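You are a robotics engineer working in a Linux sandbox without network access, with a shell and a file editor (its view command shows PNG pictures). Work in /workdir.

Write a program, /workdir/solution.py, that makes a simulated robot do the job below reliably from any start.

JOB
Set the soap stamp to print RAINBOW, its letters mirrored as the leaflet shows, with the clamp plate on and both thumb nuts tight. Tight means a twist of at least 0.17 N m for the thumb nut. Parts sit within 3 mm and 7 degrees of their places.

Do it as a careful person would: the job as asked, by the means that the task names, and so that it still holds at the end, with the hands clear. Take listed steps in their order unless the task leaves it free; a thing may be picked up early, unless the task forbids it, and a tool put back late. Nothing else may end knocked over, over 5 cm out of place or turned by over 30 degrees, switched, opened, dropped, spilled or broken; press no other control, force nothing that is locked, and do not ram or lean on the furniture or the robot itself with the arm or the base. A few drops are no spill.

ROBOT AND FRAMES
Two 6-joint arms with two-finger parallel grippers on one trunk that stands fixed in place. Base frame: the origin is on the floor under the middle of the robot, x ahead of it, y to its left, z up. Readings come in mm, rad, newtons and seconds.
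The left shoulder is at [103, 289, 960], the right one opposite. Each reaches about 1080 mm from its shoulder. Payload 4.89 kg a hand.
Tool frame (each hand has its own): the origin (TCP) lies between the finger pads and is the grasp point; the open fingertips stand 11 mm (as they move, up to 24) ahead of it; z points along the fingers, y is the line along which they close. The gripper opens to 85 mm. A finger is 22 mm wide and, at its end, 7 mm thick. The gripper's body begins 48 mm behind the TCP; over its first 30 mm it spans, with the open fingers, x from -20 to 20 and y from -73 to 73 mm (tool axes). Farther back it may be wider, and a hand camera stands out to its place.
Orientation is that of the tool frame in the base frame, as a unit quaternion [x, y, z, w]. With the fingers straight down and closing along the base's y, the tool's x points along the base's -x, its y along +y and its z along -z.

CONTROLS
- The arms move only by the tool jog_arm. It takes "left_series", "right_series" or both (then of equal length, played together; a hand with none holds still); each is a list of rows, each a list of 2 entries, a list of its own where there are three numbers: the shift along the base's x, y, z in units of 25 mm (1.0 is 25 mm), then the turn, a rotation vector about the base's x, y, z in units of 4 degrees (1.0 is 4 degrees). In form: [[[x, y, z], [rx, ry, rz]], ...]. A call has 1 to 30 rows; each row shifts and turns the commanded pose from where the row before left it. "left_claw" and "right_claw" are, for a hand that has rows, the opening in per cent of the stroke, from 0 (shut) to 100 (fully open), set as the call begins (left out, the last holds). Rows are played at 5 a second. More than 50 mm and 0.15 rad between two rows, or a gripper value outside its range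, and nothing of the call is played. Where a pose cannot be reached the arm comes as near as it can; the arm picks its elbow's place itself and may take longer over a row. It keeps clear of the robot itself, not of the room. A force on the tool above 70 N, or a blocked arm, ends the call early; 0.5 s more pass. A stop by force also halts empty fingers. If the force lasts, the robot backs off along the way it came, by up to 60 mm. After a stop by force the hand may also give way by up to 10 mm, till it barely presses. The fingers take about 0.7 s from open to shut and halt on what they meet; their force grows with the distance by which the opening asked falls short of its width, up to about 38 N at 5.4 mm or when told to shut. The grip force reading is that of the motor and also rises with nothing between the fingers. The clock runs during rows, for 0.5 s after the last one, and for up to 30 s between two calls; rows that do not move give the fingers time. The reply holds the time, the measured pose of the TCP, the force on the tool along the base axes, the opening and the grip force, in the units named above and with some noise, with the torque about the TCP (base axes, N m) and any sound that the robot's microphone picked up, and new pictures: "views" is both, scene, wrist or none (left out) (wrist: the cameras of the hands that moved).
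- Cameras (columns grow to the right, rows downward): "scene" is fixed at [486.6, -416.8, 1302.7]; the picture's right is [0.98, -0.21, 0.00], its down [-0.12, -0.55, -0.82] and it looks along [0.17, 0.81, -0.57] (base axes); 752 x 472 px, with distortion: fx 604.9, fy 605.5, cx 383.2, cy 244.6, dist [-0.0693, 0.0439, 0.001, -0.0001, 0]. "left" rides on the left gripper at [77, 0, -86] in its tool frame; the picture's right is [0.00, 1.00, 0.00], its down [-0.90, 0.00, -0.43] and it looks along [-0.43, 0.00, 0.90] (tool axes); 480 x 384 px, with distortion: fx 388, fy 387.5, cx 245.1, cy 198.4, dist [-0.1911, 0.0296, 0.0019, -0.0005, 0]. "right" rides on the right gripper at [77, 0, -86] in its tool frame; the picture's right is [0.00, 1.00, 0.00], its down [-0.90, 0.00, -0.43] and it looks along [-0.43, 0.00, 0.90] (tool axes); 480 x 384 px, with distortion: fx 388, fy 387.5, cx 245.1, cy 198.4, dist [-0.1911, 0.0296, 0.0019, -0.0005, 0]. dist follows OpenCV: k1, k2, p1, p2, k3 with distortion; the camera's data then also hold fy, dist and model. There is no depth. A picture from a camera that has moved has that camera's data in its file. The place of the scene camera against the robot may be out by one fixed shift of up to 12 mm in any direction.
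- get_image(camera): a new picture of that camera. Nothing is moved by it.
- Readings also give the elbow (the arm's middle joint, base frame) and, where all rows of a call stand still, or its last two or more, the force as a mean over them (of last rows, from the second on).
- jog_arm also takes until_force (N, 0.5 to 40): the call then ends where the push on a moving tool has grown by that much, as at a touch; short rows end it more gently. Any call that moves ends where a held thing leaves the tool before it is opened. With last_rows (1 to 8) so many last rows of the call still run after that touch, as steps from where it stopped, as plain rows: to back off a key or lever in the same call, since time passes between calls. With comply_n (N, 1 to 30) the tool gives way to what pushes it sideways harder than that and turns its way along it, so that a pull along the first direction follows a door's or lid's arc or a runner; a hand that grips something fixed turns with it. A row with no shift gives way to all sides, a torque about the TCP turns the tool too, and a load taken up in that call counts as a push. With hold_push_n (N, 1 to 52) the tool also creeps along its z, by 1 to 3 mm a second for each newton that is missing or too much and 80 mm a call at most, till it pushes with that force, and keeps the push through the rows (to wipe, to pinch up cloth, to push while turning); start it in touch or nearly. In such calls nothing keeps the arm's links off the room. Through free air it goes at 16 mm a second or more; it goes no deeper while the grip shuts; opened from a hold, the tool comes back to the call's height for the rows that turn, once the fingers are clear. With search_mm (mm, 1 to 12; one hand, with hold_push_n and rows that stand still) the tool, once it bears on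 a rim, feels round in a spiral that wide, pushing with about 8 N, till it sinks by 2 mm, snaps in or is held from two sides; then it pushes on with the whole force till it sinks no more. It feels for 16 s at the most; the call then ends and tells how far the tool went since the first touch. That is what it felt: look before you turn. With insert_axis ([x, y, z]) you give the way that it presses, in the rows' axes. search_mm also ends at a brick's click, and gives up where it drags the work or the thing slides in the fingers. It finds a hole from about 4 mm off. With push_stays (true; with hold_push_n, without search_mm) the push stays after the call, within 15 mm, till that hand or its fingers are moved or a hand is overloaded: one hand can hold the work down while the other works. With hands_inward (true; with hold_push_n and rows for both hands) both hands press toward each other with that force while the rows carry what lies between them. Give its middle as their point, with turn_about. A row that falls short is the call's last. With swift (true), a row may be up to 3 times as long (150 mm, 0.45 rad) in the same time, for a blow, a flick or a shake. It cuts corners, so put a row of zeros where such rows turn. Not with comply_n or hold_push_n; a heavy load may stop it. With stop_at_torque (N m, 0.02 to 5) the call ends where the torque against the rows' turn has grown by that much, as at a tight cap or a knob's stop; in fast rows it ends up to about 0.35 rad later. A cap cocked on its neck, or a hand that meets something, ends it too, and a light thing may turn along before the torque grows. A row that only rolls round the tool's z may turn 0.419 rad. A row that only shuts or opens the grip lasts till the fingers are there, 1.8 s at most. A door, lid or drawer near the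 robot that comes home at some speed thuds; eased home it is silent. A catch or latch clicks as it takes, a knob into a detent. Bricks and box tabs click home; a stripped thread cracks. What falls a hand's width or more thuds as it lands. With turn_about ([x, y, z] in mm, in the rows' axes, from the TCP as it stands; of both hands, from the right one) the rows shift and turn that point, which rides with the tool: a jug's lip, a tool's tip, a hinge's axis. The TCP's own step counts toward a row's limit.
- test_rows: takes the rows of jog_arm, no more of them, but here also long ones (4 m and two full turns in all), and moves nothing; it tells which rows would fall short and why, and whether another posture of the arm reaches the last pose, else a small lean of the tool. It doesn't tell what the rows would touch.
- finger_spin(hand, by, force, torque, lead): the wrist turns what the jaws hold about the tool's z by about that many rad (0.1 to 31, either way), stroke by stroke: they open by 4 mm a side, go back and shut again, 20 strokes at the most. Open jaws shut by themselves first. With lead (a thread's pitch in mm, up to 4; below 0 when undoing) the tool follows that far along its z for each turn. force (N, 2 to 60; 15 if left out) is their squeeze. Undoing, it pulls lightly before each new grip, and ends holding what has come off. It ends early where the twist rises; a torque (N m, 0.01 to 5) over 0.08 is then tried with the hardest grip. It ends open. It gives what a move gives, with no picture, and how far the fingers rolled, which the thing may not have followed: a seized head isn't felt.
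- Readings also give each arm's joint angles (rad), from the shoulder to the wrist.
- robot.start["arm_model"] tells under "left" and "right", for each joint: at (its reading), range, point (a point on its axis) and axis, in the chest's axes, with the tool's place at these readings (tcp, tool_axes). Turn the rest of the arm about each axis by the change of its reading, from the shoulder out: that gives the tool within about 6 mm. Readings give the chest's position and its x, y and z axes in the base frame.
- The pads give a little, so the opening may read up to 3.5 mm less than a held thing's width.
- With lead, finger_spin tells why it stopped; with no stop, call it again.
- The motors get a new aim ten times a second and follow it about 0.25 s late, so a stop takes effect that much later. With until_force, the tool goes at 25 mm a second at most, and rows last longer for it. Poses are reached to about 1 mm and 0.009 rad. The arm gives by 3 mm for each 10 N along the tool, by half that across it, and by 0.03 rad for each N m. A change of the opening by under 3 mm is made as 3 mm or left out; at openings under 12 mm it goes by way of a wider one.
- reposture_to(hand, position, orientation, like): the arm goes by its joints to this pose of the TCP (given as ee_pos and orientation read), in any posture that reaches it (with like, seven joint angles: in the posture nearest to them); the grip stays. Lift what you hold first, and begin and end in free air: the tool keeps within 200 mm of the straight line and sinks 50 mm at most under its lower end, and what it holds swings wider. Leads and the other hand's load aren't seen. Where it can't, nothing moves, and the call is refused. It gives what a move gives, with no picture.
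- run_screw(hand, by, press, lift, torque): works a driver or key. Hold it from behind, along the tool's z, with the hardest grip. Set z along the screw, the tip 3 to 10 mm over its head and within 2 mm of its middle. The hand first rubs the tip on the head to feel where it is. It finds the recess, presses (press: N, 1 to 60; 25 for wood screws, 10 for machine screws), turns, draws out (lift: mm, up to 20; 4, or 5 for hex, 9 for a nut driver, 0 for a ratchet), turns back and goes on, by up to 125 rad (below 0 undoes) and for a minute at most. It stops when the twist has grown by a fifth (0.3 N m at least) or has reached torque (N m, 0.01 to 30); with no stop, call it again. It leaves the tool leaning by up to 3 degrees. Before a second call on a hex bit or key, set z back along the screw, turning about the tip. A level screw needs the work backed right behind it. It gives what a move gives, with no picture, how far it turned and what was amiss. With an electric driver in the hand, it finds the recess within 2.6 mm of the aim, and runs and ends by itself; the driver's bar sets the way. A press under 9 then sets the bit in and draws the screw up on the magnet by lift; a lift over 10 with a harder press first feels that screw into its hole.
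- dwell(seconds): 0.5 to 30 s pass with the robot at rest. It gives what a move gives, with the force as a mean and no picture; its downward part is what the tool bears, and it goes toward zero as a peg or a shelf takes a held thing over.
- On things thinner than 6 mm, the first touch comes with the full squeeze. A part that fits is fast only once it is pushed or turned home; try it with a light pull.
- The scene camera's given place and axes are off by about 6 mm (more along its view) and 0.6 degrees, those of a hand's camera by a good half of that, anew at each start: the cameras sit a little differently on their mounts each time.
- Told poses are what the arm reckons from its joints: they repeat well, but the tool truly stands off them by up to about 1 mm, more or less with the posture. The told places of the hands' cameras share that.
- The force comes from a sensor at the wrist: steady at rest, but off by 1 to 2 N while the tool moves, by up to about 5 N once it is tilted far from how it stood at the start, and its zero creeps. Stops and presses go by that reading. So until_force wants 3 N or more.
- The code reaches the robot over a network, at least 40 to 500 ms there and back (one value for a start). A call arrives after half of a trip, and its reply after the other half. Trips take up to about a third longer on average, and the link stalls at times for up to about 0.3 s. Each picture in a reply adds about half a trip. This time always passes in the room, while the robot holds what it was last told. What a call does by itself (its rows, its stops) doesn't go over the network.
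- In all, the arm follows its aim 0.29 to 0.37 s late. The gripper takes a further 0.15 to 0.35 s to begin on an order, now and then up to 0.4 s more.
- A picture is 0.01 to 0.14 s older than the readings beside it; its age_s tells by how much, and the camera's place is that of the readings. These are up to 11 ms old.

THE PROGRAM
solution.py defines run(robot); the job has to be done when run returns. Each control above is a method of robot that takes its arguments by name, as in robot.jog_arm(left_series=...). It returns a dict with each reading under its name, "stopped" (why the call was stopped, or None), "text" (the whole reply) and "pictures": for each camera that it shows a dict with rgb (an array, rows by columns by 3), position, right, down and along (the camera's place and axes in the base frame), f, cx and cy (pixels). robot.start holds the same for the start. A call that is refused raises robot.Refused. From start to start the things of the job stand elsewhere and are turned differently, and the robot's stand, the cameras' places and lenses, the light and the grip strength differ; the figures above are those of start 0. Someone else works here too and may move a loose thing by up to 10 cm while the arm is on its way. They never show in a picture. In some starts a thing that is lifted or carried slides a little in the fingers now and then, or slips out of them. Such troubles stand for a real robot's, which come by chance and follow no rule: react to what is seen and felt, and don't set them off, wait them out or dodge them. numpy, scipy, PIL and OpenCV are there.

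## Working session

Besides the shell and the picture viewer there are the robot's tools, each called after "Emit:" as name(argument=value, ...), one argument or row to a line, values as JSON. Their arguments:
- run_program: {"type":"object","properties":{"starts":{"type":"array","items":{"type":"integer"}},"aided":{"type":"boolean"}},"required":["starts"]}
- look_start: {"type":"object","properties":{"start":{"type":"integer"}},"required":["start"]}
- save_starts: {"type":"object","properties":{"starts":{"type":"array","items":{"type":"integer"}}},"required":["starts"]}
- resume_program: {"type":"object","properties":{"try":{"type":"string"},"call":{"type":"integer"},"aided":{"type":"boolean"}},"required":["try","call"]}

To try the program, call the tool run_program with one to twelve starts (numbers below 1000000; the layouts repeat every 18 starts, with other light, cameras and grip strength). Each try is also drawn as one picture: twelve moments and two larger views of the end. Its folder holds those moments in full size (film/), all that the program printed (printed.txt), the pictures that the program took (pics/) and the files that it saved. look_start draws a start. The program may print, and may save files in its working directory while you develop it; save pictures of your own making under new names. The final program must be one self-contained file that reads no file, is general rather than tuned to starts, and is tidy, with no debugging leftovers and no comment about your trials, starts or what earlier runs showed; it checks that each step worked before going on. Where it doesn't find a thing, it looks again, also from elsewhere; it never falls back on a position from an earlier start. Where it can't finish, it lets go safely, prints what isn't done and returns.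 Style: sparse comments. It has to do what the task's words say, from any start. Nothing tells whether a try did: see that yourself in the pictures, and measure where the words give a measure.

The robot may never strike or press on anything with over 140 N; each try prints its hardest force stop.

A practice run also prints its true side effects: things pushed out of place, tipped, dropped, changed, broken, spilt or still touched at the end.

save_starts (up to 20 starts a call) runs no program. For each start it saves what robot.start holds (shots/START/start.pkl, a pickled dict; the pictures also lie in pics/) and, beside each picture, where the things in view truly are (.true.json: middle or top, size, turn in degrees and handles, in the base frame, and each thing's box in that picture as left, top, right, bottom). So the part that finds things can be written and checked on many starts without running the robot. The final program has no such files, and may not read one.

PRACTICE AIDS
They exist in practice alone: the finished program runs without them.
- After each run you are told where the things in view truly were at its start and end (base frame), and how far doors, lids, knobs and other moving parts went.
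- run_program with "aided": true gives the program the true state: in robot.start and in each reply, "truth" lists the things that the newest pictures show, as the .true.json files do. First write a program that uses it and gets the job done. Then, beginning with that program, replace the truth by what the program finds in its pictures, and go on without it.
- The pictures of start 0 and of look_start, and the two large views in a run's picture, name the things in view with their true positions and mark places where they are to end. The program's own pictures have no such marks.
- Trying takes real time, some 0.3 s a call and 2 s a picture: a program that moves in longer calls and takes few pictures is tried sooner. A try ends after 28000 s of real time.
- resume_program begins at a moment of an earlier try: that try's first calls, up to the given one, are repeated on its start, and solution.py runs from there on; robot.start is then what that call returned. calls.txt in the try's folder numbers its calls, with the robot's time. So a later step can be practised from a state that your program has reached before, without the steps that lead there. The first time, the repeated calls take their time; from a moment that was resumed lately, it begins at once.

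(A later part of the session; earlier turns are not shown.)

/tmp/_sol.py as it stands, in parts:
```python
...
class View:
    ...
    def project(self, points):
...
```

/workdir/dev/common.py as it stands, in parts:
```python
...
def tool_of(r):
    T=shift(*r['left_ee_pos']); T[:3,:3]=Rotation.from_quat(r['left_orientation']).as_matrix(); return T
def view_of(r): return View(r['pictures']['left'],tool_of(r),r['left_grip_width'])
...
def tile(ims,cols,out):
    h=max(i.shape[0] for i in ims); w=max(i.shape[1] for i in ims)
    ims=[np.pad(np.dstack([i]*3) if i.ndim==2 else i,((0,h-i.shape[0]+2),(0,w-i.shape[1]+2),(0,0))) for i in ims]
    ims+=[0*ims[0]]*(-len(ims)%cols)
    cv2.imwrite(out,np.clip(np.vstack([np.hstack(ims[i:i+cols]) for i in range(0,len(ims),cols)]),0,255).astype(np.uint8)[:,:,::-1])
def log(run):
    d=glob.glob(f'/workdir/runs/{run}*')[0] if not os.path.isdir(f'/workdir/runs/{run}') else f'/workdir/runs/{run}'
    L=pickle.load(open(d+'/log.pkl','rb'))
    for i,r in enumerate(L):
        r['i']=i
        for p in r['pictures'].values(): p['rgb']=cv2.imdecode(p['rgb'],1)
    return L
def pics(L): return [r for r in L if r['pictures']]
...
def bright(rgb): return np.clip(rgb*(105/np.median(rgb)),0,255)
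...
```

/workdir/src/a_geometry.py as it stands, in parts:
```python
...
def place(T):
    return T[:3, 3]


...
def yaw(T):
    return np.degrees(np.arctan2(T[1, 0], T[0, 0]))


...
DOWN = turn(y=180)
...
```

```bash
cd /workdir && cat src/g_scene.py src/h_grasps.py
```

```text
# What is known about the things

def nearest_half_turn(pose, heading):
    """The pose of a thing that looks the same from both ends, taken the way round that is nearer to the heading."""
    return pose @ turn(z=180) if abs(wrap(yaw(pose) - heading)) > 90 else pose


class Scene:
    def __init__(self, view):
        self.room = Room(view)
        self.things, self.mounted, self.sightings = [], [], []
        self.holder = self.plate = None

    @property
    def loose(self):
        return [t for t in self.things if t.name not in ("holder", "plate", "rest") and t not in self.mounted]

    def known(self, name):
        return [t for t in self.things if t.name == name and not t.misses and t not in self.mounted]

    def learn(self, views):
        """Measures the table, calibrates the camera and lists the things from a first round of views."""
        for _ in range(2):
            self.room.measure(views)
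            self.things.clear()
            self.sightings.clear()
            for view in views:
                self.observe(view, [])
            self.recalibrate()
        for name in ("holder", "plate"):
            self.locate(name, views)
        for thing in self.loose:
            if thing.misses or thing.seen_in and not in_sight(thing.seen_in, thing, self.things):
                self.things.remove(thing)

    def recalibrate(self):
        if len(self.sightings) > 12:
            top = calibrate(self.sightings)
            for thing in self.things:
                thing.pose = shift(z=top - self.room.top) @ thing.pose
            self.room.top = top

    def observe(self, view, held):
        """Brings the list of loose blocks and nuts up to date."""
        loose = self.loose
        fixed = [t for t in self.things if t not in loose and not t.misses] + held
        unseen = list(loose)
        for found in find_blocks(view, self.room, fixed) + find_nuts(view, self.room, fixed):
            thing = min((t for t in unseen if (t.name == "nut") == (found.name == "nut")),
                        key=lambda t: distance(t.pose, found.pose), default=None)
            if thing is None or distance(thing.pose, found.pose) > 14:
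                thing = found
                self.things.append(thing)
            else:
                unseen.remove(thing)
            if found.seen_from < thing.seen_from + 40 or distance(thing.pose, found.pose) > 4:
                thing.name, thing.pose, thing.seen_from = found.name, found.pose, found.seen_from
            thing.misses, thing.seen_in = 0, view
            self.sightings.append((thing.number, view.told, apply(inv(view.pose), found.middle),
                                   found.middle[2] - self.room.top))
        for thing in unseen:
            if in_sight(view, thing, self.things + held, 15):
                thing.misses += 1
                if thing.misses > 1:
                    self.things.remove(thing)

    def locate(self, name, views):
        """Looks for the holder or the plate anywhere in the views."""
        score, pose = find_bar(name, views, self.room, 12 if name == "holder" else 16)
        options = []
        for height in (0,) if name == "holder" else (REST_HEIGHT, 0):
            bar = Thing(name, shift(z=height) @ pose)
            options.append((fit_near(bar, views, [], AROUND, reaches=(8, 6, 4, 2.5, 2, 1.5)), height, bar.pose))
        share, height, pose = max(options, key=lambda option: option[0])
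        print("locate", name, round(score, 2), round(share, 2), height, place(pose), round(yaw(pose), 1)) #DBG
        if score < 0.4 or share < 0.5:
            return
        if getattr(self, name) is None:
            setattr(self, name, Thing(name, pose @ turn(z=180 * (yaw(pose) > 0))))
        bar = getattr(self, name)
        self.put(bar, nearest_half_turn(pose, yaw(bar.pose)))
        if height:
            self.things[:] = [t for t in self.things if t.name != "rest"] + [Thing("rest", shift(z=-height) @ pose)]

    def put(self, thing, pose):
        """Notes where a thing is; what is mounted goes with the holder."""
        if thing is self.holder:
            for part in self.mounted:
                part.pose = pose @ inv(thing.pose) @ part.pose
        thing.pose, thing.misses = pose, 0
        if thing not in self.things:
            self.things.append(thing)

    def refit(self, bar, view, held):
        """Measures the holder or the plate again near its known place."""
        trial = Thing(bar.name, bar.pose)
        others = [t for t in self.things if t is not bar] + held
        share = fit_near(trial, [view], others, AROUND[:1], spread=(1, 1, 0.001, 0.001, 0.001, 1))
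        print("  refit", bar.name, round(share, 2), support(view, trial, others)[1], place(inv(bar.pose) @ trial.pose)[:2], round(yaw(inv(bar.pose) @ trial.pose), 2)) #DBG
        if share < 0.5:
            bar.misses += 1
            raise Trouble(f"the {bar.name} is not where it was")
        self.put(bar, trial.pose)

    def check_letter(self, block, view):
        """Measures a letter in the holder again; tells whether it shows at its place."""
        for score, name, pose in read_glyph(view, block.pose @ shift(z=GLYPH_HEIGHT)):
            change = inv(block.pose) @ pose
            twist = wrap(yaw(change), 180 if name in "NI" else 1 if name == "O" else 360)
            if name == block.name and score > 0.55 and abs(twist) <= 10:
                block.dbg = round(score, 2), place(change)[:2] #DBG
                block.pose = block.pose @ shift(change[0, 3])
                return True
        return False


# Grasps

HOVER = shift(z=-60)
LIFT = shift(z=56)


class Grasp:
    """The tool's pose in a thing's frame, the width that the fingers meet, and the opening to come with."""

    def __init__(self, name, pose, point, heading, lean, width, margin):
        self.width, self.opening = width, width + 12
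        tool = pose @ shift(*point) @ turn(z=heading) @ turn(y=lean) @ DOWN
        tool = tool @ shift(-6 * np.clip(-tool[2, 0] / 0.6, -1, 1), 0, 8 - fingertip(width))
        lowest = apply(tool, corners(finger_boxes(width)[:2]))[:, 2].min()
        floor = apply(pose, SHAPES[name].hull)[:, 2].min() + margin
        self.tool = inv(pose) @ shift(z=max(0, floor - lowest)) @ tool


def slope(tool):
    return 180 - tilt(tool)


def fitting_grasps(name, pose):
    """The grasps with which a thing can go straight to its place, best first."""
    if name in WIDTH:
        # The fingers keep off the side that faces the letters set before.
        return [Grasp(name, pose, (max(0, 12.5 - WIDTH[name] / 2), 0, 22), heading, 0, 18, 2)
                for heading in (0, 180) if tilt(pose) < 5]
    if name == "nut":
        return [Grasp(name, pose, (0, 0, 12), heading - yaw(pose), 0, 25, 4)
                for heading in range(0, 360, 30) if tilt(pose) < 5]
    options = product((0, 20, -20, 40, -40), (0, 180), (0, 10, -10, 20, -20, 30, -30))
    width, margin = (40, 1.5) if name == "plate" else (48, 3)
    return [Grasp(name, pose, (x, 0, 8), heading, lean, width, margin)
            for x, heading, lean in sorted(options, key=lambda o: abs(o[0]) + abs(o[2]))]


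def moving_grasps(name, pose):
    """The grasps with which a thing can be taken elsewhere, the most upright first."""
    if name in WIDTH:
        grasps = [Grasp(name, pose, (0, 0, 22), heading, lean, WIDTH[name] if heading % 180 else 18, 1.5)
                  for heading, lean in product(range(0, 360, 90), range(-90, 91, 9))]
    elif name == "nut":
        grasps = [Grasp(name, pose, (0, 0, 10), heading, lean, 25, 2.5)
                  for heading, lean in product(range(0, 360, 30), range(-45, 46, 9))]
    else:
        return fitting_grasps(name, pose)
    grasps = [g for g in grasps if slope(pose @ g.tool) < 57 and abs((pose @ g.tool)[2, 1]) < 0.2]
    return sorted(grasps, key=lambda g: round(slope(pose @ g.tool)))
```

```bash
cd /workdir && cat src/i_job.py; cat dev/common.py dev/rec.py dev/truth.py
```

```text
# The job

SWEEP = [(90, 130, 40), (90, 300, 0), (90, 470, -40), (270, 470, -40), (270, 300, 0), (270, 130, 40)]


class Job:
    def __init__(self, robot):
        self.robot, self.arm = robot, Arm(robot)
        self.scene = Scene(self.arm.view())
        self.room = self.scene.room
        self.planner = Planner(self.arm, self.room, self.scene.things)
        self.held = self.grip = self.grasp = None
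        self.row_end = -POCKET_END

    # Moving and looking

    def load(self):
        """The held thing, in a list, at its present pose."""
        if self.held is None:
            return []
        self.held.pose = self.arm.pose @ self.grip
        return [self.held]

    def go(self, tool, opening=None, picture=False):
        load = apply(self.grip, self.held.shape.hull) if self.held else None
        poses = self.planner.route(tool, self.arm.opening if opening is None else opening, load)
        self.arm.follow(poses, opening, picture)
        self.check_grip()

    def rise(self, height):
        self.arm.follow(self.arm.between(self.arm.pose, shift(z=height) @ self.arm.pose, 15))
        self.check_grip()

    def look(self, tool, opening=None):
        self.go(tool, opening, picture=True)
        view = self.arm.view()
        self.scene.observe(view, self.load())
        return view

    def look_at(self, target, span, heading):
        tool = self.planner.viewpoint(target, span, heading)
        if tool is None:
            raise Trouble("no free place to look from")
        return self.look(tool, 85)

    def sweep(self, swing=0):
        return [((self.room.front + x, self.room.left - y, self.room.top), heading + swing) for x, y, heading in SWEEP]

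    def survey(self):
        self.robot.jog_arm(right_series=[row((np.array([380, -380, 1080]) - self.robot.start["right_ee_pos"]) / 16)] * 16)
        self.room.back, self.room.slant, self.room.right = self.room.front + 340, 0, self.room.left - 600
        views = []
        for target, heading in self.sweep():
            self.go(self.planner.viewpoint(target, 310, heading), 85, picture=True)
            views.append(self.arm.view())
        self.scene.learn(views)
        print("room", {k: round(float(v), 2) for k, v in self.room.__dict__.items()}, calibrate.dbg) #DBG
        print([(t.name, *place(t.pose)[:2].round().astype(int).tolist(), round(yaw(t.pose))) for t in self.scene.things]) #DBG

    def find(self, name):
        """The thing of that name. If it isn't known, it is looked for, first near where it was and then all over."""
        scene = self.scene
        lost = [t for t in scene.things if t.name == name and t not in scene.mounted]
        plan = [(np.r_[t.middle[:2], self.room.top], heading) for t in lost[-1:] for heading in (0, -70)]
        plan += self.sweep() + self.sweep(50) + self.sweep(-50)
        while not scene.known(name):
            if not plan:
                raise GiveUp(f"the {title(name)} was not found")
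            target, heading = plan.pop(0)
            view = self.look_at(target, 300, heading)
            if name in ("holder", "plate"):
                scene.locate(name, [view])
        return min(scene.known(name), key=lambda t: t.seen_from)

    # Taking and setting down

    def check_grip(self):
        if self.held and abs(self.arm.opening - self.grasp.width) > 3.5:
            raise Trouble(f"the {title(self.held.name)} left the fingers")

    def reachable(self, thing, pose, grasp):
        tool = pose @ grasp.tool
        return all(self.planner.free(T, grasp.opening, skip=[thing])
                   for T in (tool, tool @ HOVER, LIFT @ tool, tool @ shift(z=-15), tool @ shift(z=-30)))

    def direct_grasp(self, thing, pose, goal):
        """A grasp that is free at the pose and at the goal, with the least turning of the hand."""
        heading = self.arm.split(self.arm.pose)[0]
        options = fitting_grasps(thing.name, pose)
        if thing.name not in ("holder", "plate"):
            options.sort(key=lambda g: abs(self.arm.split(pose @ g.tool)[0] - heading))
        skip = [thing, self.scene.holder] + self.scene.mounted
        for grasp in options:
            there = self.goal_for(thing, goal, grasp) @ grasp.tool
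            if self.reachable(thing, pose, grasp) and all(
                    self.planner.free(T, grasp.opening, skip=skip) for T in (there, LIFT @ there)):
                return grasp
        return None

    def goal_for(self, thing, goal, grasp):
        if thing.name == "nut":
            return shift(*place(goal)) @ attitude(0) @ inv(grasp.tool)
        return goal

    def spots(self, thing, count=8):
        """Free places on the table, the nearest first."""
        room, others = self.room, [t for t in self.scene.things if t is not thing]
        points = grid(shift(room.front + 190, room.left - 300, room.top), 160, 260, 20).reshape(-1, 3)
        points = points[room.holds(points, 45)]
        space = np.min([box_gap(apply(inv(t.pose), points + 6 * UP), t.shape.boxes) for t in others], 0)
        points = points[np.argsort(norm(points - thing.middle) + 6 * np.maximum(0, thing.shape.radius + 20 - space))]
        found = []
        for point in points:
            if len(found) < count and all(self.planner.clearance(shift(*point + 100 * UP) @ attitude(heading), 40) > 8
                                          for heading in (-90, 0, 90)):
                found.append(shift(*point))
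        return found

    def regrasp(self, thing, goal):
        """A grasp and a pose on the table, from where the thing can be taken better."""
        spots = self.spots(thing)
        for grasp in moving_grasps(thing.name, thing.pose):
            if self.reachable(thing, thing.pose, grasp):
                for spot, swing in product(spots, (0, 45, -45, 90, -90, 135, -135, 180)):
                    pose = spot @ turn(z=yaw(thing.pose) + swing)
                    if self.reachable(thing, pose, grasp) and self.direct_grasp(thing, pose, goal):
                        return grasp, pose
        raise Trouble(f"the {title(thing.name)} cannot be reached")

    def plan(self, thing, goal):
        grasp = self.direct_grasp(thing, thing.pose, goal)
        return (grasp, None) if grasp else self.regrasp(thing, goal)

    def fetch(self, name, goal):
        """Takes up the thing in a grasp that suits its goal, setting it down once on the way if need be."""
        for _ in range(6):
            thing = self.find(name)
            grasp, spot = self.plan(thing, goal)
            view = self.look(thing.pose @ grasp.tool @ HOVER, grasp.opening)
            if name in ("holder", "plate"):
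                self.scene.refit(thing, view, [])
            elif thing.seen_in is not view or thing.name != name:
                thing.misses = 1
                raise Trouble(f"the {title(name)} is not where it was")
            grasp, spot = self.plan(thing, goal)
            offset = inv(self.arm.pose) @ thing.pose @ grasp.tool @ HOVER
            if norm(place(offset)) > 12 or norm(rotvec(offset)) > 15 or abs(grasp.opening - self.arm.opening) > 4:
                continue
            self.take(thing, grasp)
            if spot is None:
                return
            self.set_down(spot)
        raise Trouble(f"no good grasp of the {title(name)}")

    def take(self, thing, grasp):
        tool = thing.pose @ grasp.tool
        print("take", thing.name, place(thing.pose), round(yaw(thing.pose)), "heading, lean", self.arm.split(tool), "t", self.arm.reading["time_s"]) #DBG
        if self.arm.feel([tool @ shift(z=-45), tool], 7, 5):
            thing.misses = 1
            raise Trouble(f"the hand touched something on its way to the {title(thing.name)}")
        self.arm.set_opening(0)
        self.held, self.grasp, self.grip = thing, grasp, inv(self.arm.pose) @ thing.pose
        self.grip[1, 3] -= apply(self.grip, thing.shape.boxes[0].mean(0) * UP)[1]
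        self.grip = self.square(self.grip)
        self.scene.things.remove(thing)
        self.check_grip()
        self.rise(LIFT[2, 3])

    def square(self, grip):
        """The pads turn a thing till its faces lie flat on them."""
        if self.held.name == "nut":
            return grip
        axis = grip[:3, np.argmax(abs(grip[1, :2]))]
        frame = shift(*apply(grip, self.held.shape.boxes[0].mean(0) * UP))
        return nudge(frame, np.r_[0, 0, 0, np.degrees(np.cross(axis, (0, np.sign(axis[1]), 0)))]) @ grip

    def measure_grip(self, view):
        """Finds how the thing sits in the fingers now."""
        thing, tool = self.load()[0], self.arm.pose
        options = dict(spread=(3, 0.7, 1, 0.001, 5, 0.001), axes=tool)
        before = self.grip
        share = fit_near(thing, [view], [], AROUND[:1], **options)
        change = inv(tool) @ thing.pose @ inv(before)
        print("  grip", thing.name, round(share, 2), support(view, thing)[1], apply(inv(tool), thing.middle) - apply(before, thing.shape.boxes[0].mean(0) * UP), rotvec(change)) #DBG
        self.grip = inv(tool) @ thing.pose

    def release(self):
        thing = self.load()[0]
        self.arm.set_opening(self.grasp.opening - 2)
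        self.held = None
        self.scene.things.append(thing)
        return thing

    def set_down(self, pose):
        self.measure_grip(self.look(LIFT @ pose @ inv(self.grip)))
        tool = pose @ inv(self.grip)
        if self.arm.feel([shift(z=45) @ tool, shift(z=5) @ tool], 6, 5) or not self.arm.lower(10):
            raise Trouble(f"the {title(self.held.name)} did not come to stand on the table")
        thing = self.release()
        thing.pose, thing.number = shift(z=self.room.top - thing.pose[2, 3]) @ thing.pose, next(NUMBERS)
        self.arm.follow(self.arm.between(self.arm.pose, self.arm.pose @ HOVER, 15))

    # The steps

    def height(self):
        """Of the held thing over the holder's underside."""
        return (inv(self.scene.holder.pose) @ self.load()[0].pose)[2, 3]

    def aim(self, seat, height, side=0):
        """Looks at the held thing and the holder from above the seat, which is a pose in the holder's frame."""
        holder = self.scene.holder
        self.go(holder.pose @ shift(0, side, height - seat[2, 3]) @ seat @ inv(self.grip), picture=True)
        view = self.arm.view()
        self.measure_grip(view)
        self.scene.refit(holder, view, self.load())

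    def sink(self, seat, clear, offsets, weights, tolerance, tilts=(-0.5, 0, 0.5)):
        """Lowers the held thing from a clear height onto its seat, trying the offsets in turn where it is held up."""
        holder = self.scene.holder
        weights = np.diag(weights) @ holder.pose[:2, :2].T
        for x, y in offsets:
            goal = holder.pose @ shift(x, y, clear - seat[2, 3]) @ seat @ inv(self.grip)
            self.arm.settle(goal, place(self.grip), weights, tolerance, tilts)
            before = place(inv(holder.pose @ seat) @ self.load()[0].pose) #DBG
            touched = self.arm.lower(self.height() - seat[2, 3] + 4)
            print("  sink", (x, y), before, touched, place(inv(holder.pose @ seat) @ self.load()[0].pose), self.arm.force @ holder.pose[:3, :3]) #DBG
            if touched and self.height() < seat[2, 3] + 1.8:
                return
            self.rise(round(clear - self.height()))
        raise Trouble(f"the {title(self.held.name)} did not go in")

    def set_letter(self, name):
        holder, width = self.find("holder"), WIDTH[name]
        gap = min(3, (POCKET_END - self.row_end - width) / 2)
        seat = shift(self.row_end + gap + width / 2, 0, POCKET_FLOOR)
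        self.fetch(name, holder.pose @ seat)
        self.aim(seat, 58)
        if self.arm.feel([holder.pose @ shift(z=11) @ seat @ inv(self.grip)], 5, 3):
            raise Trouble(f"the {title(name)} touched something above the pocket")
        view = self.arm.view()
        self.measure_grip(view)
        self.scene.refit(holder, view, self.load())
        self.sink(seat, RIM + 2, [(0, 0), (0, 0.6), (0, -0.6), (0.7, 0), (0.7, 1.2), (0.7, -1.2)], (0.3, 1), 0.25)
        if name != ROW[-1]:
            self.close_up(gap)
        block = self.release()
        x = (inv(holder.pose) @ block.pose)[0, 3]
        block.pose = holder.pose @ shift(x, 0, POCKET_FLOOR)
        self.scene.mounted.append(block)
        self.go(LIFT @ self.arm.pose, picture=True)
        view = self.arm.view()
        self.scene.refit(holder, view, [])
        ok = self.scene.check_letter(block, view)
        print("letter", name, ok, getattr(block, "dbg", 0), round(x - width / 2 - self.row_end, 2), round((inv(holder.pose) @ block.pose)[0, 3] - width / 2 - self.row_end, 2)) #DBG
        self.row_end += width

    def close_up(self, gap):
        """Slides the held letter along the pocket till it meets the row."""
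        along = self.scene.holder.pose[:3, 0]
        self.arm.jog([row(UP - along * max(0, round(gap - 2)))] + [STILL] * 3)
        rest = self.arm.force @ along
        for _ in range(5):
            self.arm.jog([row(-along)] + [STILL] * 3)
            print("  slide", place(inv(self.scene.holder.pose) @ self.load()[0].pose) - (self.row_end + WIDTH[self.held.name] / 2, 0, 12), self.arm.force @ self.scene.holder.pose[:3, :3]) #DBG
            if self.arm.force @ along - rest > 1.3:
                return

    def set_plate(self):
        holder, plate = self.find("holder"), self.find("plate")
        plate.pose = nearest_half_turn(plate.pose, yaw(holder.pose))
        seat = shift(z=RIM)
        self.fetch("plate", holder.pose @ seat)
        self.aim(seat, 66, 55 * np.sign((inv(holder.pose) @ plate.pose)[1, 3]))
        self.go(holder.pose @ shift(z=60) @ inv(self.grip))
        self.sink(seat, 51, [(0, 0), (0, 0.7), (0, -0.7), (0.9, 0), (-0.9, 0)], (1, 1), 0.45, (0,))
        self.release().pose = holder.pose @ seat
        self.scene.mounted.append(plate)
        self.go(LIFT @ self.arm.pose, picture=True)

    def set_nut(self, stud):
        holder = self.find("holder")
        self.fetch("nut", holder.pose @ shift(stud, 0, PLATE_TOP))
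        seat = inv(holder.pose) @ self.goal_for(self.held, holder.pose @ shift(stud, 0, 33.6), self.grasp)
        self.aim(seat, 58)
        if self.arm.feel([holder.pose @ shift(z=8) @ seat @ inv(self.grip)], 5, 3):
            raise Trouble("the nut touched something above the stud")
        self.sink(seat, STUD_TOP + 3, [(0, 0), (1, 0), (-1, 0), (0, 1), (0, -1)], (1, 1), 0.4)
        nut = self.load()[0]
        for _ in range(6):
            self.arm.reading = reply = self.robot.finger_spin(hand="left", by=25, force=15, torque=0.3, lead=1.0)
            print("  spin", reply["stopped"], reply.get("fingers rolled"), round(self.height(), 1), self.arm.split(self.arm.pose)) #DBG
            if "torque" in (reply["stopped"] or ""):
                break
        self.held = None
        nut.pose = holder.pose @ shift(stud, 0, PLATE_TOP)
        self.scene.things.append(nut)
        self.scene.mounted.append(nut)
        self.rise(LIFT[2, 3])

    def work(self):
        self.survey()
        for name in ROW:
            self.attempt(self.set_letter, name)
            self.scene.recalibrate()
        self.attempt(self.set_plate)
        for stud in (-STUD, STUD):
            self.attempt(self.set_nut, stud)
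        self.look_at(self.scene.holder.middle, 230, 0)

    def attempt(self, step, *arguments):
        for _ in range(4):
            try:
                return step(*arguments)
            except Trouble as trouble:
                print("trouble:", trouble, self.arm.reading["time_s"], place(self.arm.pose), self.arm.opening)
                if self.held:
                    self.robot.get_image(camera="left")
                    self.held = None
                    self.rise(60)
                    self.look_at(place(self.arm.pose) * (1, 1, 0) + (0, 0, 740), 250, 0)
                    raise GiveUp("held")
                self.rise(40)
        raise GiveUp("too many")


def title(name):
    return f"letter {name}" if name in WIDTH else name


def run(robot):
    try:
        Job(robot).work()
    except GiveUp as reason:
        print("not finished:", reason)
import sys, glob, pickle, json, os, time
sys.path.insert(0,'/workdir/dev')
_src=''.join(open(f).read() for f in sorted(glob.glob('/workdir/src/*.py')))
open('/tmp/_sol.py','w').write(_src)
sys.path.insert(0,'/tmp')
from _sol import *
import _sol
np.set_printoptions(precision=2, suppress=True, linewidth=200)
def tool_of(r):
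    T=shift(*r['left_ee_pos']); T[:3,:3]=Rotation.from_quat(r['left_orientation']).as_matrix(); return T
def view_of(r): return View(r['pictures']['left'],tool_of(r),r['left_grip_width'])
def start(s): return pickle.load(open(f'/workdir/shots/{s}/start.pkl','rb'))
def tile(ims,cols,out):
    h=max(i.shape[0] for i in ims); w=max(i.shape[1] for i in ims)
    ims=[np.pad(np.dstack([i]*3) if i.ndim==2 else i,((0,h-i.shape[0]+2),(0,w-i.shape[1]+2),(0,0))) for i in ims]
    ims+=[0*ims[0]]*(-len(ims)%cols)
    cv2.imwrite(out,np.clip(np.vstack([np.hstack(ims[i:i+cols]) for i in range(0,len(ims),cols)]),0,255).astype(np.uint8)[:,:,::-1])
def log(run):
    d=glob.glob(f'/workdir/runs/{run}*')[0] if not os.path.isdir(f'/workdir/runs/{run}') else f'/workdir/runs/{run}'
    L=pickle.load(open(d+'/log.pkl','rb'))
    for i,r in enumerate(L):
        r['i']=i
        for p in r['pictures'].values(): p['rgb']=cv2.imdecode(p['rgb'],1)
    return L
def pics(L): return [r for r in L if r['pictures']]
DATA=['010_start17']+[f'011_start{s}' for s in range(18,30)]
def bright(rgb): return np.clip(rgb*(105/np.median(rgb)),0,255)
def overlay(v,things,centre=None,size=80,zoom=4,others=()):
    im=bright(v.rgb).astype(np.float32)
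    if centre is None: o=np.zeros(2); im=cv2.resize(im,None,fx=zoom,fy=zoom,interpolation=cv2.INTER_CUBIC)
    else:
        c=np.round(v.project(np.array(centre,float))); o=c-size//2
        im=cv2.resize(cv2.getRectSubPix(im,(size+1,size+1),(float(c[0]),float(c[1]))),None,fx=zoom,fy=zoom,interpolation=cv2.INTER_CUBIC)
    for t in things:
        P,g,off=match_edges(v,t,list(others) or things,2)
        for uv,f in zip((v.project(P)-o+.5)*zoom-.5,off):
            cv2.circle(im,tuple(int(round(x)) for x in uv),1,(0,255,0) if abs(f)<.8 else (255,0,0),-1)
    return im


class _Rec:
    def __init__(s, robot):
        s._r = robot; s.log = []; s.start = robot.start; s.Refused = robot.Refused; s._add('start', {}, robot.start)
    def _add(s, name, kw, r):
        d = {k: v for k, v in r.items() if k != 'pictures'}
        d['pictures'] = {c: {k: (cv2.imencode('.png', np.asarray(v))[1] if k == 'rgb' else v) for k, v in p.items()} for c, p in (r.get('pictures') or {}).items() if c == 'left'}
        d['call'] = (name, kw); d['mount'] = View.mount.copy(); d['note'] = list(_NOTES); _NOTES.clear(); s.log.append(d)
    def __getattr__(s, name):
        f = getattr(s._r, name)
        def g(**kw):
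            r = f(**kw); s._add(name, kw, r); return r
        return g
_NOTES = []
_run = run
def run(robot):
    import pickle
    np.set_printoptions(precision=2, suppress=True, linewidth=200)
    global _REC
    _REC = r = _Rec(robot)
    try: _run(r)
    finally: pickle.dump(r.log, open('log.pkl', 'wb'))
import json,glob,pickle,numpy as np
def things(s):
    out={}
    for f in sorted(glob.glob(f'/workdir/shots/{s}/pics/*.true.json')):
        for t in json.load(open(f))['things']:
            out[(t['name'],tuple(t['centre']))]=t
    return list(out.values())
if __name__=='__main__':
    for s in range(18):
        T=things(s)
        print(s,' | '.join(f"{t['name'][:7] if 'letter' not in t['name'] else t['name'][0].upper()} {t['centre'][0]:.0f},{t['centre'][1]:.0f},{t.get('yaw',0):.0f}" for t in T if any(k in t['name'] for k in('letter','holder','plate','nut','leaf'))))
    print(set(t['name'] for s in range(18) for t in things(s)))
    print([t for t in things(0) if any(k in t['name'] for k in('leaf','rest','table','stand'))])
```

```bash
cd /workdir && mkdir -p bak && cp -r src bak/src_0808 && ls runs/012_start37 runs/012_start37/film && cat runs/012_start37/printed.txt | cut -c1-260
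```

```text
runs/012_start37:
calls.txt
film
film.png
log.pkl
pics
printed.txt
solution.py

runs/012_start37/film:
00_0s.png
01_17s.png
02_47s.png
03_64s.png
04_91s.png
05_108s.png
06_144s.png
07_172s.png
08_217s.png
09_255s.png
10_319s.png
11_365s.png
locate holder 0.69 0.85 0 [738.42 106.13 739.97] -90.5
locate plate 0.8 0.81 14.0 [822.42 125.1  753.97] -98.4
room {'top': 739.97, 'tone': -0.08, 'right': -36.0, 'left': 549.0, 'front': 585.0, 'slant': 0.11, 'back': 975.0} (array([ 0.93, -0.43, -1.54, -0.26,  0.12, -0.31, -0.03]), np.float64(0.03470062893609338))
[('P', 644, 347, -87), ('N', 697, 392, -101), ('nut', 694, 286, 0), ('nut', 724, 342, 0), ('E', 638, 158, -88), ('R', 643, 254, 168), ('W', 675, 109, 6), ('I', 828, 315, -97), ('O', 641, -5, -153), ('B', 665, 49, -107), ('A', 881, 252, 175), ('holder', 738, 10
take W [676.28 110.27 739.97] 5 heading, lean (np.float64(4.740616470775118), array([ 0., -0.])) t 27.6
  grip W 0.74 74 [ 0.3   1.3  -0.11] [0.  0.4 0. ]
  refit holder 0.68 141 [0.76 0.09] 0.16
  grip W 0.64 73 [-0.01 -0.17 -0.06] [ 0.    0.64 -0.  ]
  refit holder 0.68 118 [0.21 0.44] 0.16
  sink (0, 0) [0.39 0.17 9.23] True [ 0.49  0.27 -0.07] [-0.2 -0.1  1.3]
  slide [ 1.29 -0.34  0.83] [ 0.13 -0.22  0.01]
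  slide [0.79 0.16 0.83] [ 0.02 -0.19 -0.1 ]
  slide [0.49 0.06 0.92] [ 2.94 -0.11 -0.22]
  refit holder 0.7 264 [-0.11 -0.8 ] -0.19
letter W True (0.83, array([0.6, 0. ])) 0.49 1.09
take O [641.53  -3.73 740.04] 28 heading, lean (np.float64(-151.91724740108384), array([0., 0.])) t 64.5
  grip O 0.76 29 [-0.44 -0.   -0.08] [ 0.    0.34 -0.  ]
  refit holder 0.59 177 [-0.69 -0.02] -0.09
  grip O 0.64 31 [ 0.01 -0.01  0.19] [ 0.    0.04 -0.  ]
  refit holder 0.6 148 [ 0.08 -0.13] 0.18
  sink (0, 0) [-0.25  0.01 10.01] True [-0.25 -0.29 -0.39] [-0.4  0.2  0.6]
  slide [ 1.35 -0.3   0.61] [-0.2   0.1   0.02]
  slide [-0.05 -0.4   0.51] [-0.28 -0.04 -0.07]
  slide [-0.15  0.2   0.41] [ 0.95 -0.45  0.01]
  slide [-0.19  0.16  0.49] [ 3.67 -0.1  -0.07]
  refit holder 0.66 227 [-0.04  0.05] 0.01
letter O True (0.92, array([ 0. , -0.6])) -0.19 -0.19
take B [665.05  49.69 739.99] -106 heading, lean (np.float64(73.9641781092846), array([ 0., -0.])) t 108.0
  grip B 0.63 44 [-0.48 -0.73  0.2 ] [-0.    0.45 -0.  ]
  refit holder 0.68 183 [-0.17  0.06] -0.15
  grip B 0.62 44 [-0.34  0.11  0.01] [ 0.   -0.01 -0.  ]
  refit holder 0.61 126 [ 0.01 -0.41] 0.06
  sink (0, 0) [-0.11  0.13 10.2 ] True [-0.51  0.53 -0.7 ] [ 0.2 -0.1  1.2]
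  slide [1.09 0.42 0.4 ] [-0.12  0.04 -0.1 ]
  slide [-0.31  0.52  0.4 ] [-0.26 -0.03  0.02]
  slide [-0.95  0.47  0.47] [ 1.86  0.42 -0.07]
  refit holder 0.67 241 [-0.05  0.37] -0.02
letter B True (0.83, array([ 1.2, -0. ])) -0.95 0.25
take N [695.63 391.12 740.03] -101 heading, lean (np.float64(-100.99757171349341), array([ 8.83, -1.72])) t 143.5
  grip N 0.57 29 [-0.45  0.18 -0.1 ] [ 0.   -0.16 -0.  ]
take N [756.05 269.15 740.03] -101 heading, lean (np.float64(-100.98288331245237), array([0., 0.])) t 164.6
  grip N 0.77 72 [-0.39  0.38  0.07] [-0.    0.14  0.  ]
  refit holder 0.69 181 [-0.65  0.3 ] -0.27
  grip N 0.63 71 [0.19 0.12 0.08] [-0.   0.8  0. ]
  refit holder 0.56 143 [0.19 0.05] 0.17
  sink (0, 0) [-0.13 -0.18  9.06] True [-0.03 -0.28 -0.44] [0.2 0.  1.2]
  slide [ 1.47 -0.39  0.76] [ 0.16 -0.41  0.03]
  slide [ 0.43 -0.26  0.55] [ 1.19 -0.25 -0.12]
  slide [ 0.39 -0.31  0.63] [ 3.79 -0.16  0.12]
  refit holder 0.7 256 [-0.24  0.02] -0.0
letter N True (0.72, array([ 1.8, -0.6])) 0.39 2.19
take I [827.36 314.65 740.03] -97 heading, lean (np.float64(-96.86374831973639), array([-0.,  0.])) t 203.3
  grip I 0.78 68 [-0.65  0.71  0.14] [-0.    0.12 -0.  ]
  refit holder 0.67 192 [-0.5   0.18] -0.12
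  grip I 0.71 68 [ 0.58 -0.29  0.33] [0.   2.01 0.  ]
  refit holder 0.61 177 [ 0.27 -0.12] 0.02
  sink (0, 0) [-0.06 -0.19  9.94] True [ 0.09  0.17 -0.67] [-0.1 -0.2  1.2]
  slide [ 0.53  0.19 -0.16] [ 0.15 -0.31  0.01]
  slide [ 0.24  0.08 -0.18] [ 1.31 -0.34 -0.01]
  refit holder 0.69 232 [ 0.33 -0.35] -0.01
letter I True (0.6, array([1.8, 0. ])) 0.24 2.04
take A [880.34 252.19 739.89] 175 heading, lean (np.float64(-4.731339420435942), array([ 0., -0.])) t 238.2
  grip A 0.73 30 [-0.53  0.06  0.37] [-0.   -0.97  0.  ]
  refit holder 0.71 142 [ 0.26 -0.1 ] 0.15
  grip A 0.72 49 [0.07 0.42 0.05] [0.   0.02 0.  ]
  refit holder 0.69 124 [0.1  0.06] -0.17
  sink (0, 0) [ 0.15 -0.58 10.2 ] True [ 0.25 -0.68 -0.6 ] [-0.1 -0.3  1.1]
  slide [ 1.2  -0.45  0.3 ] [ 0.07 -0.29 -0.04]
  slide [ 0.21 -1.06  0.2 ] [ 0.3  -0.24 -0.14]
  slide [ 0.   -0.77  0.3 ] [ 1.44 -0.59  0.13]
  slide [-0.13 -0.91  0.58] [ 4.07 -0.13 -0.02]
  refit holder 0.66 257 [-0.29 -0.28] 0.25
letter A True (0.93, array([1.2, 0.6])) -0.13 1.07
take R [642.31 254.44 739.9 ] 167 heading, lean (np.float64(-13.019124696040208), array([ 0., -0.])) t 283.4
  grip R 0.69 30 [-0.22 -0.24  0.51] [-0.    0.28  0.  ]
  refit holder 0.67 126 [0.19 0.04] -0.0
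  grip R 0.71 44 [-0.3  -0.27  0.37] [-0.    0.31  0.  ]
  refit holder 0.73 120 [0.07 0.53] -0.24
  sink (0, 0) [-0.02 -0.16  9.91] True [ 0.29  0.36 -1.22] [ 0.11 -1.2   1.3 ]
  refit holder 0.65 230 [0.08 0.01] 0.17
letter R True (0.87, array([0.6, 0. ])) 1.74 2.34
  refit plate 0.73 271 [-0.43 -0.16] 0.13
take plate [822.32 125.55 753.74] -98 heading, lean (np.float64(-98.31535105133187), array([ 0., -0.])) t 319.4
  grip plate 0.68 186 [-0.54  0.09  1.23] [0.   0.09 0.  ]
  refit holder 0.63 175 [ 0.04 -0.26] 0.37
  sink (0, 0) [ 0.08 -0.28 30.57] True [ 0.24  0.39 -1.03] [ 0.3 -0.1  0.5]
take nut [693.29 286.58 739.74] 0 heading, lean (np.float64(-89.99999999999999), array([-0., -0.])) t 345.1
  grip nut 0.65 44 [-1.03 -0.05 -0.12] [-0.   -1.74  0.  ]
  refit holder 0.81 75 [-0.04 -0.07] -0.2
trouble: the nut touched something above the stud 361.0 [738.  194.2 801.1] 23.2
not finished: held
```

View /workdir/runs/012_start37/film.png

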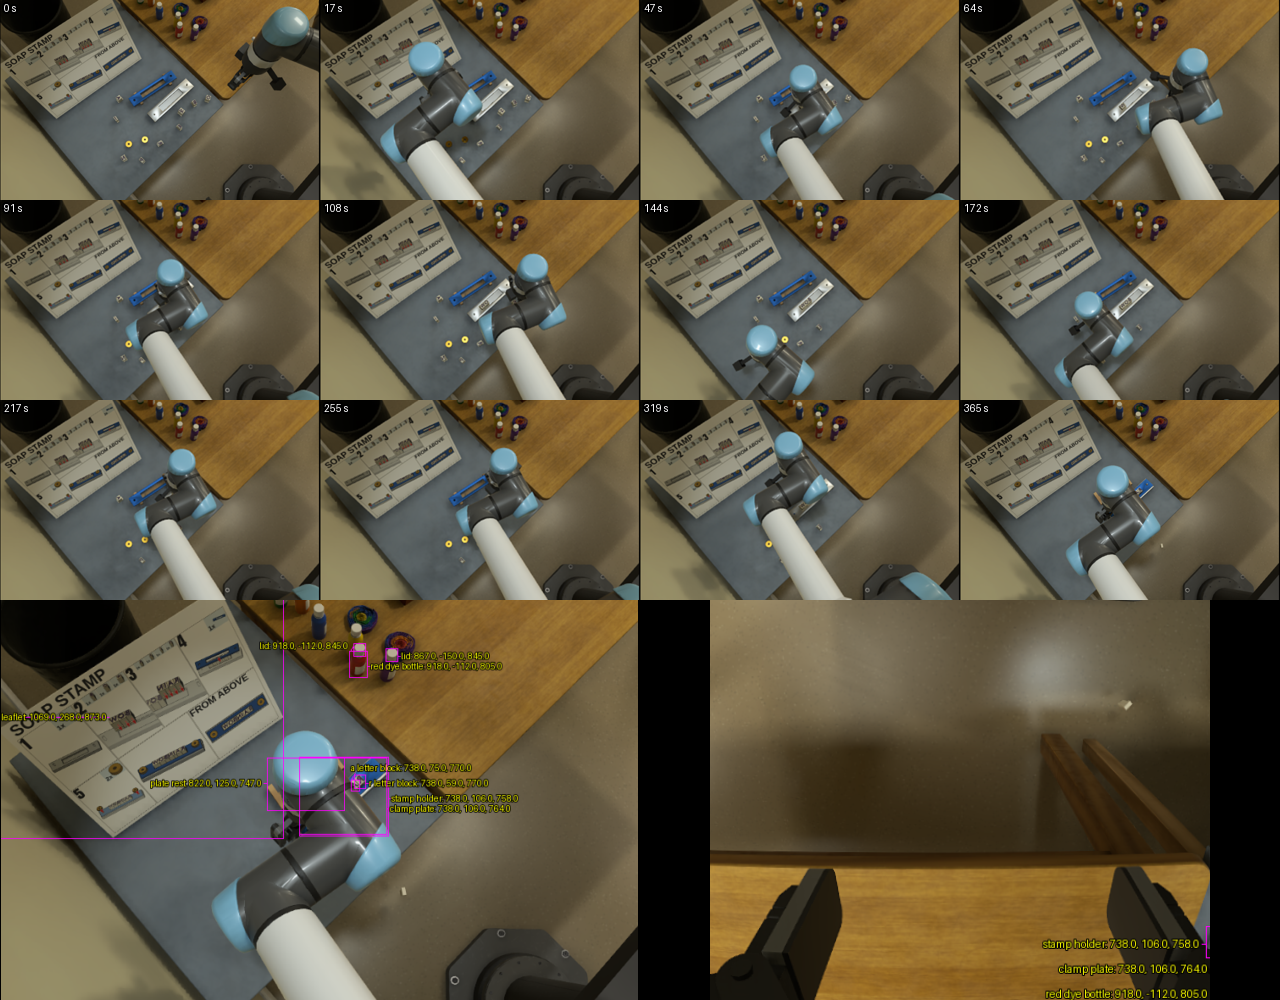

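```bash
cd /workdir && cat > dev/show.py <<'EOF'
from common import *
run=sys.argv[1]; a=int(sys.argv[2]); b=int(sys.argv[3]) if len(sys.argv)>3 else 10**6
L=log(run)
for r in L[a:b]:
    n,kw=r['call']; T=tool_of(r)
    rows=kw.get('left_series'); s=''
    if rows: s=f"n={len(rows)} d={(np.array(rows)[:,0].sum(0)*25).round(1)} r={(np.array(rows)[:,1].sum(0)*4).round(1)}"
    o={k:(round(v,1) if isinstance(v,float) else v) for k,v in kw.items() if k not in('left_series','right_series','views')}
    print(r['i'],round(r['time_s'],1),n[:6],s,o,'|',place(T).round(1),round(yaw(T@DOWN),1),'w',r['left_grip_width'],'F',r.get('left_mean force',r['left_contact_force']),'pic' if r['pictures'] else '',(r.get('stopped') or '')[:70], r.get('sound') or '')
EOF
cd dev && python3 show.py 012_start37 138; python3 - <<'EOF'
from common import *
L=log('012_start37')
P=[r for r in pics(L) if r['i']>=138]
print([r['i'] for r in P]); tile([bright(r['pictures']['left']['rgb'].astype(float)) for r in P],3,'../view/a.png')
print(L[-3]['text']); print(L[-1].keys())
EOF
```

```text
138 319.4 jog_ar n=28 d=[85.2 70.9 -8.2] r=[   0.3    1.3 -188.1] {'left_claw': 61.2} | [823.7 124.1 837.9] -98.6 w 52.1 F [-0.58, -0.13, 0.29] pic  
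139 323.8 jog_ar n=16 d=[ -1.4   1.4 -60.7] r=[-0.2 -0.1  0.3] {'until_force': 7} | [822.7 125.9 776.8] -98.6 w 52.1 F [-0.35, 0.15, 0.46]   
140 326.6 jog_ar n=1 d=[0. 0. 0.] r=[0. 0. 0.] {'left_claw': 0.0} | [822.7 125.9 776.9] -98.4 w 40.0 F [-0.33, 0.03, 0.53]   
141 328.5 jog_ar n=5 d=[ 0.  0. 56.] r=[-0. -0. -0.] {} | [822.1 125.9 833. ] -98.4 w 40.0 F [-0.5, 0.3, -1.4]   
142 330.2 jog_ar n=4 d=[-28.7 -19.6  -4.1] r=[0.  0.2 8. ] {} | [792.9 106.5 828.8] -90.2 w 40.0 F [-0.1, -0.08, -0.97] pic  
143 331.8 jog_ar n=3 d=[-54.9   0.8  -4.7] r=[-0.1  0.2  0.1] {} | [739.  107.1 824.4] -90.2 w 40.0 F [0.4, 0.0, -0.8]   
144 333.6 jog_ar n=4 d=[-1.  0. -9.] r=[ 0.  -0.5  0. ] {} | [737.6 107.2 814.7] -90.2 w 40.0 F [-0.1, 0.4, -0.6]   
145 339.3 jog_ar n=26 d=[  0.   0. -35.] r=[0. 0. 0.] {'until_force': 4.0} | [738.3 107.  783.1] -90.2 w 40.0 F [-0.1, -0.3, 0.5]  stopped in row 25 (left hand): the force on the tool changed by as muc 
146 340.8 jog_ar n=1 d=[0. 0. 0.] r=[0. 0. 0.] {'left_claw': 58.8} | [738.3 107.  783.1] -90.2 w 50.4 F [-0.34, -0.23, 0.43]   
147 342.4 jog_ar n=4 d=[ 0.  0. 56.] r=[-0. -0.  0.] {} | [737.8 107.1 839. ] -90.2 w 50.4 F [-0.46, 0.09, 0.27] pic  
148 345.1 jog_ar n=8 d=[-44.1 179.  -11.8] r=[0.2 0.3 0.2] {'left_claw': 43.5} | [693.7 286.2 827.3] -90.2 w 37.5 F [-0.29, 0.26, 0.34] pic  
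149 349.4 jog_ar n=15 d=[ -0.4   0.4 -60.1] r=[0.1 0.1 0.2] {'until_force': 7} | [693.4 286.5 766.7] -89.7 w 37.5 F [-0.42, -0.01, 0.7]   
150 350.9 jog_ar n=1 d=[0. 0. 0.] r=[0. 0. 0.] {'left_claw': 0.0} | [693.5 286.4 766.9] -89.7 w 23.2 F [-0.38, -0.02, 0.9]   
151 352.4 jog_ar n=3 d=[0. 0. 0.] r=[0. 0. 0.] {} | [693.5 286.4 766.9] -89.7 w 23.2 F [-0.32, -0.03, 0.96]   
152 354.3 jog_ar n=5 d=[ 0.  0. 56.] r=[-0. -0. -0.] {} | [693.3 286.2 823. ] -89.7 w 23.2 F [-0.1, -0.2, -0.4]   
153 358.0 jog_ar n=14 d=[ 45.1 -91.9   1.9] r=[-0. -0. 90.] {} | [739.2 193.9 825.3] 0.3 w 23.2 F [-0.48, 0.14, -0.23] pic  
154 361.0 jog_ar n=17 d=[ -1.1   0.5 -44.4] r=[ 0.2  2.  -0.2] {'until_force': 5} | [738.  194.2 801.1] 0.2 w 23.2 F [-0.8, 0.3, 1.5]  stopped in row 10 (left hand): the force on the tool changed by as muc 
[138, 142, 147, 148, 153, 155, 157]
taken
dict_keys(['stopped', 'text', 'time_s', 'left_ee_pos', 'left_orientation', 'left_contact_force', 'left_mean force', 'left_torque', 'left_grip_width', 'left_gripper_force', 'left_joint angles', 'left_elbow', 'right_ee_pos', 'right_orientation', 'right_contact_force', 'right_mean force', 'right_torque', 'right_grip_width', 'right_gripper_force', 'right_joint angles', 'right_elbow', "left joints allow a turn about the tool's z of", 'chest position', 'chest axes', 'pictures', 'call', 'mount', 'note', 'i'])Traceback (most recent call last):
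  File "/workdir/dev/show.py", line 5, in <module>
    n,kw=r['call']; T=tool_of(r)
                      ~~~~~~~^^^
  File "/workdir/dev/common.py", line 10, in tool_of
    T=shift(*r['left_ee_pos']); T[:3,:3]=Rotation.from_quat(r['left_orientation']).as_matrix(); return T
             ~^^^^^^^^^^^^^^^
KeyError: 'left_ee_pos'
```

View /workdir/view/a.png

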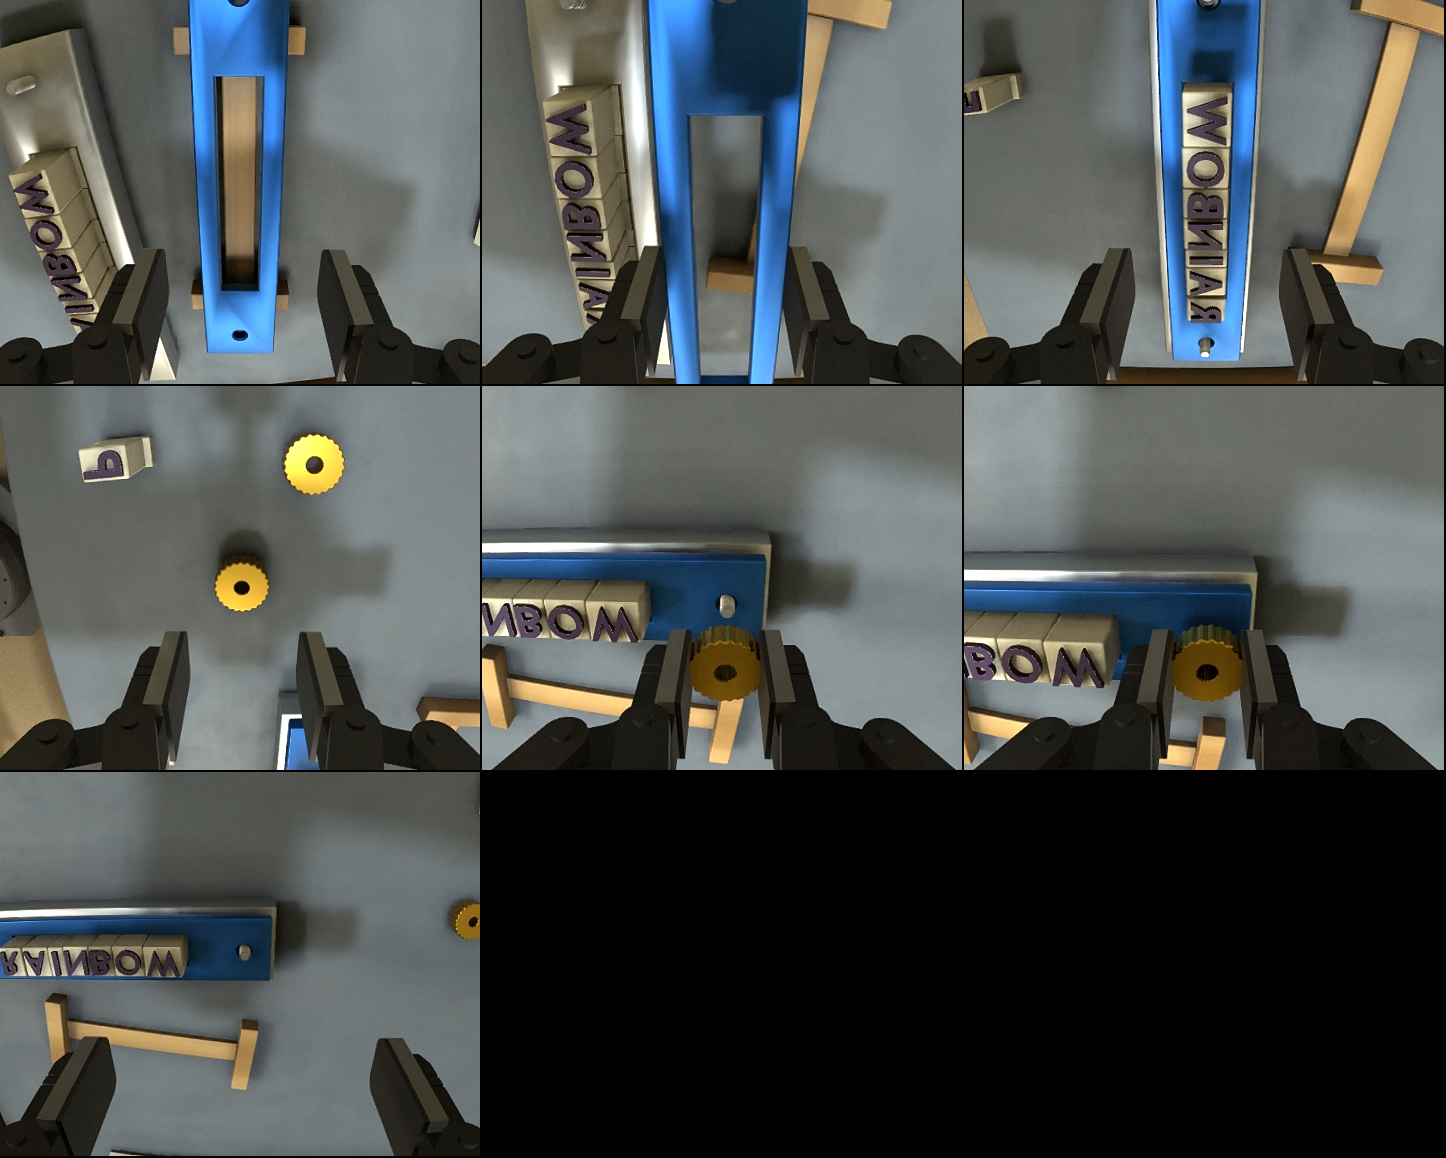

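```bash
cd /workdir/dev && sed -i 's/    n,kw=r\[.call.\]; T=tool_of(r)/    n,kw=r["call"]\n    if "left_ee_pos" not in r: print(r["i"],n); continue\n    T=tool_of(r)/' show.py && python3 - <<'EOF'
from common import *
L=log('012_start37')
for i in (147,148,153,157):
    v=view_of(L[i]); print(i, v.project(np.array([638,158,760.])))
print(L[157]['text'][:600])
EOF
python3 show.py 012_start37 155; tail -5 ../runs/012_start37/calls.txt | cut -c1-200
```

```text
147 [21.69 92.95]
148 [155.32 390.26]
153 [148.15 -43.19]
157 [175.26  -5.46]
time_s: 364.9
left_ee_pos: [729.3, 193.8, 889.5]
left_orientation: [0.002, 1.0, 0.0, 0.001]
left_contact_force: [-0.2, 0.0, -0.4]
left_mean force: [-0.47, 0.04, 0.14]
left_torque: [0.0, -0.04, 0.0]
left_grip_width: 84.8
left_gripper_force: 0.1
left_joint angles: [0.134, 0.611, 0.0, 1.429, 2.04, 1.571, 0.133]
left_elbow: [300.2, 380.1, 1308.0]
right_ee_pos: [379.4, -379.4, 1079.7]
right_orientation: [0.0, 1.0, 0.0, 0.0]
right_contact_force: [-0.6, 0.7, 0.5]
right_mean force: [-0.49, 0.57, 0.37]
right_torque: [-0.08, -0.09, 0.01]
right_grip_width: 85.1
right_gripper_force: 0.0
right_joint angles
155 get_image
156 363.3 jog_ar n=5 d=[ 0.  0. 60.] r=[ 0.  0. -0.] {} | [738.  193.8 860.9] 0.2 w 23.2 F [-0.6, -0.1, -0.5]   
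157 364.9 jog_ar n=3 d=[-8.5  0.  28. ] r=[ 0.  -1.3 -0.2] {'left_claw': 100.0} | [729.3 193.8 889.5] -0.2 w 84.8 F [-0.47, 0.04, 0.14] pic  
153 358.0 s jog_arm
154 361.0 s jog_arm
155 361.3 s get_image
156 363.3 s jog_arm
157 364.9 s jog_arm
```

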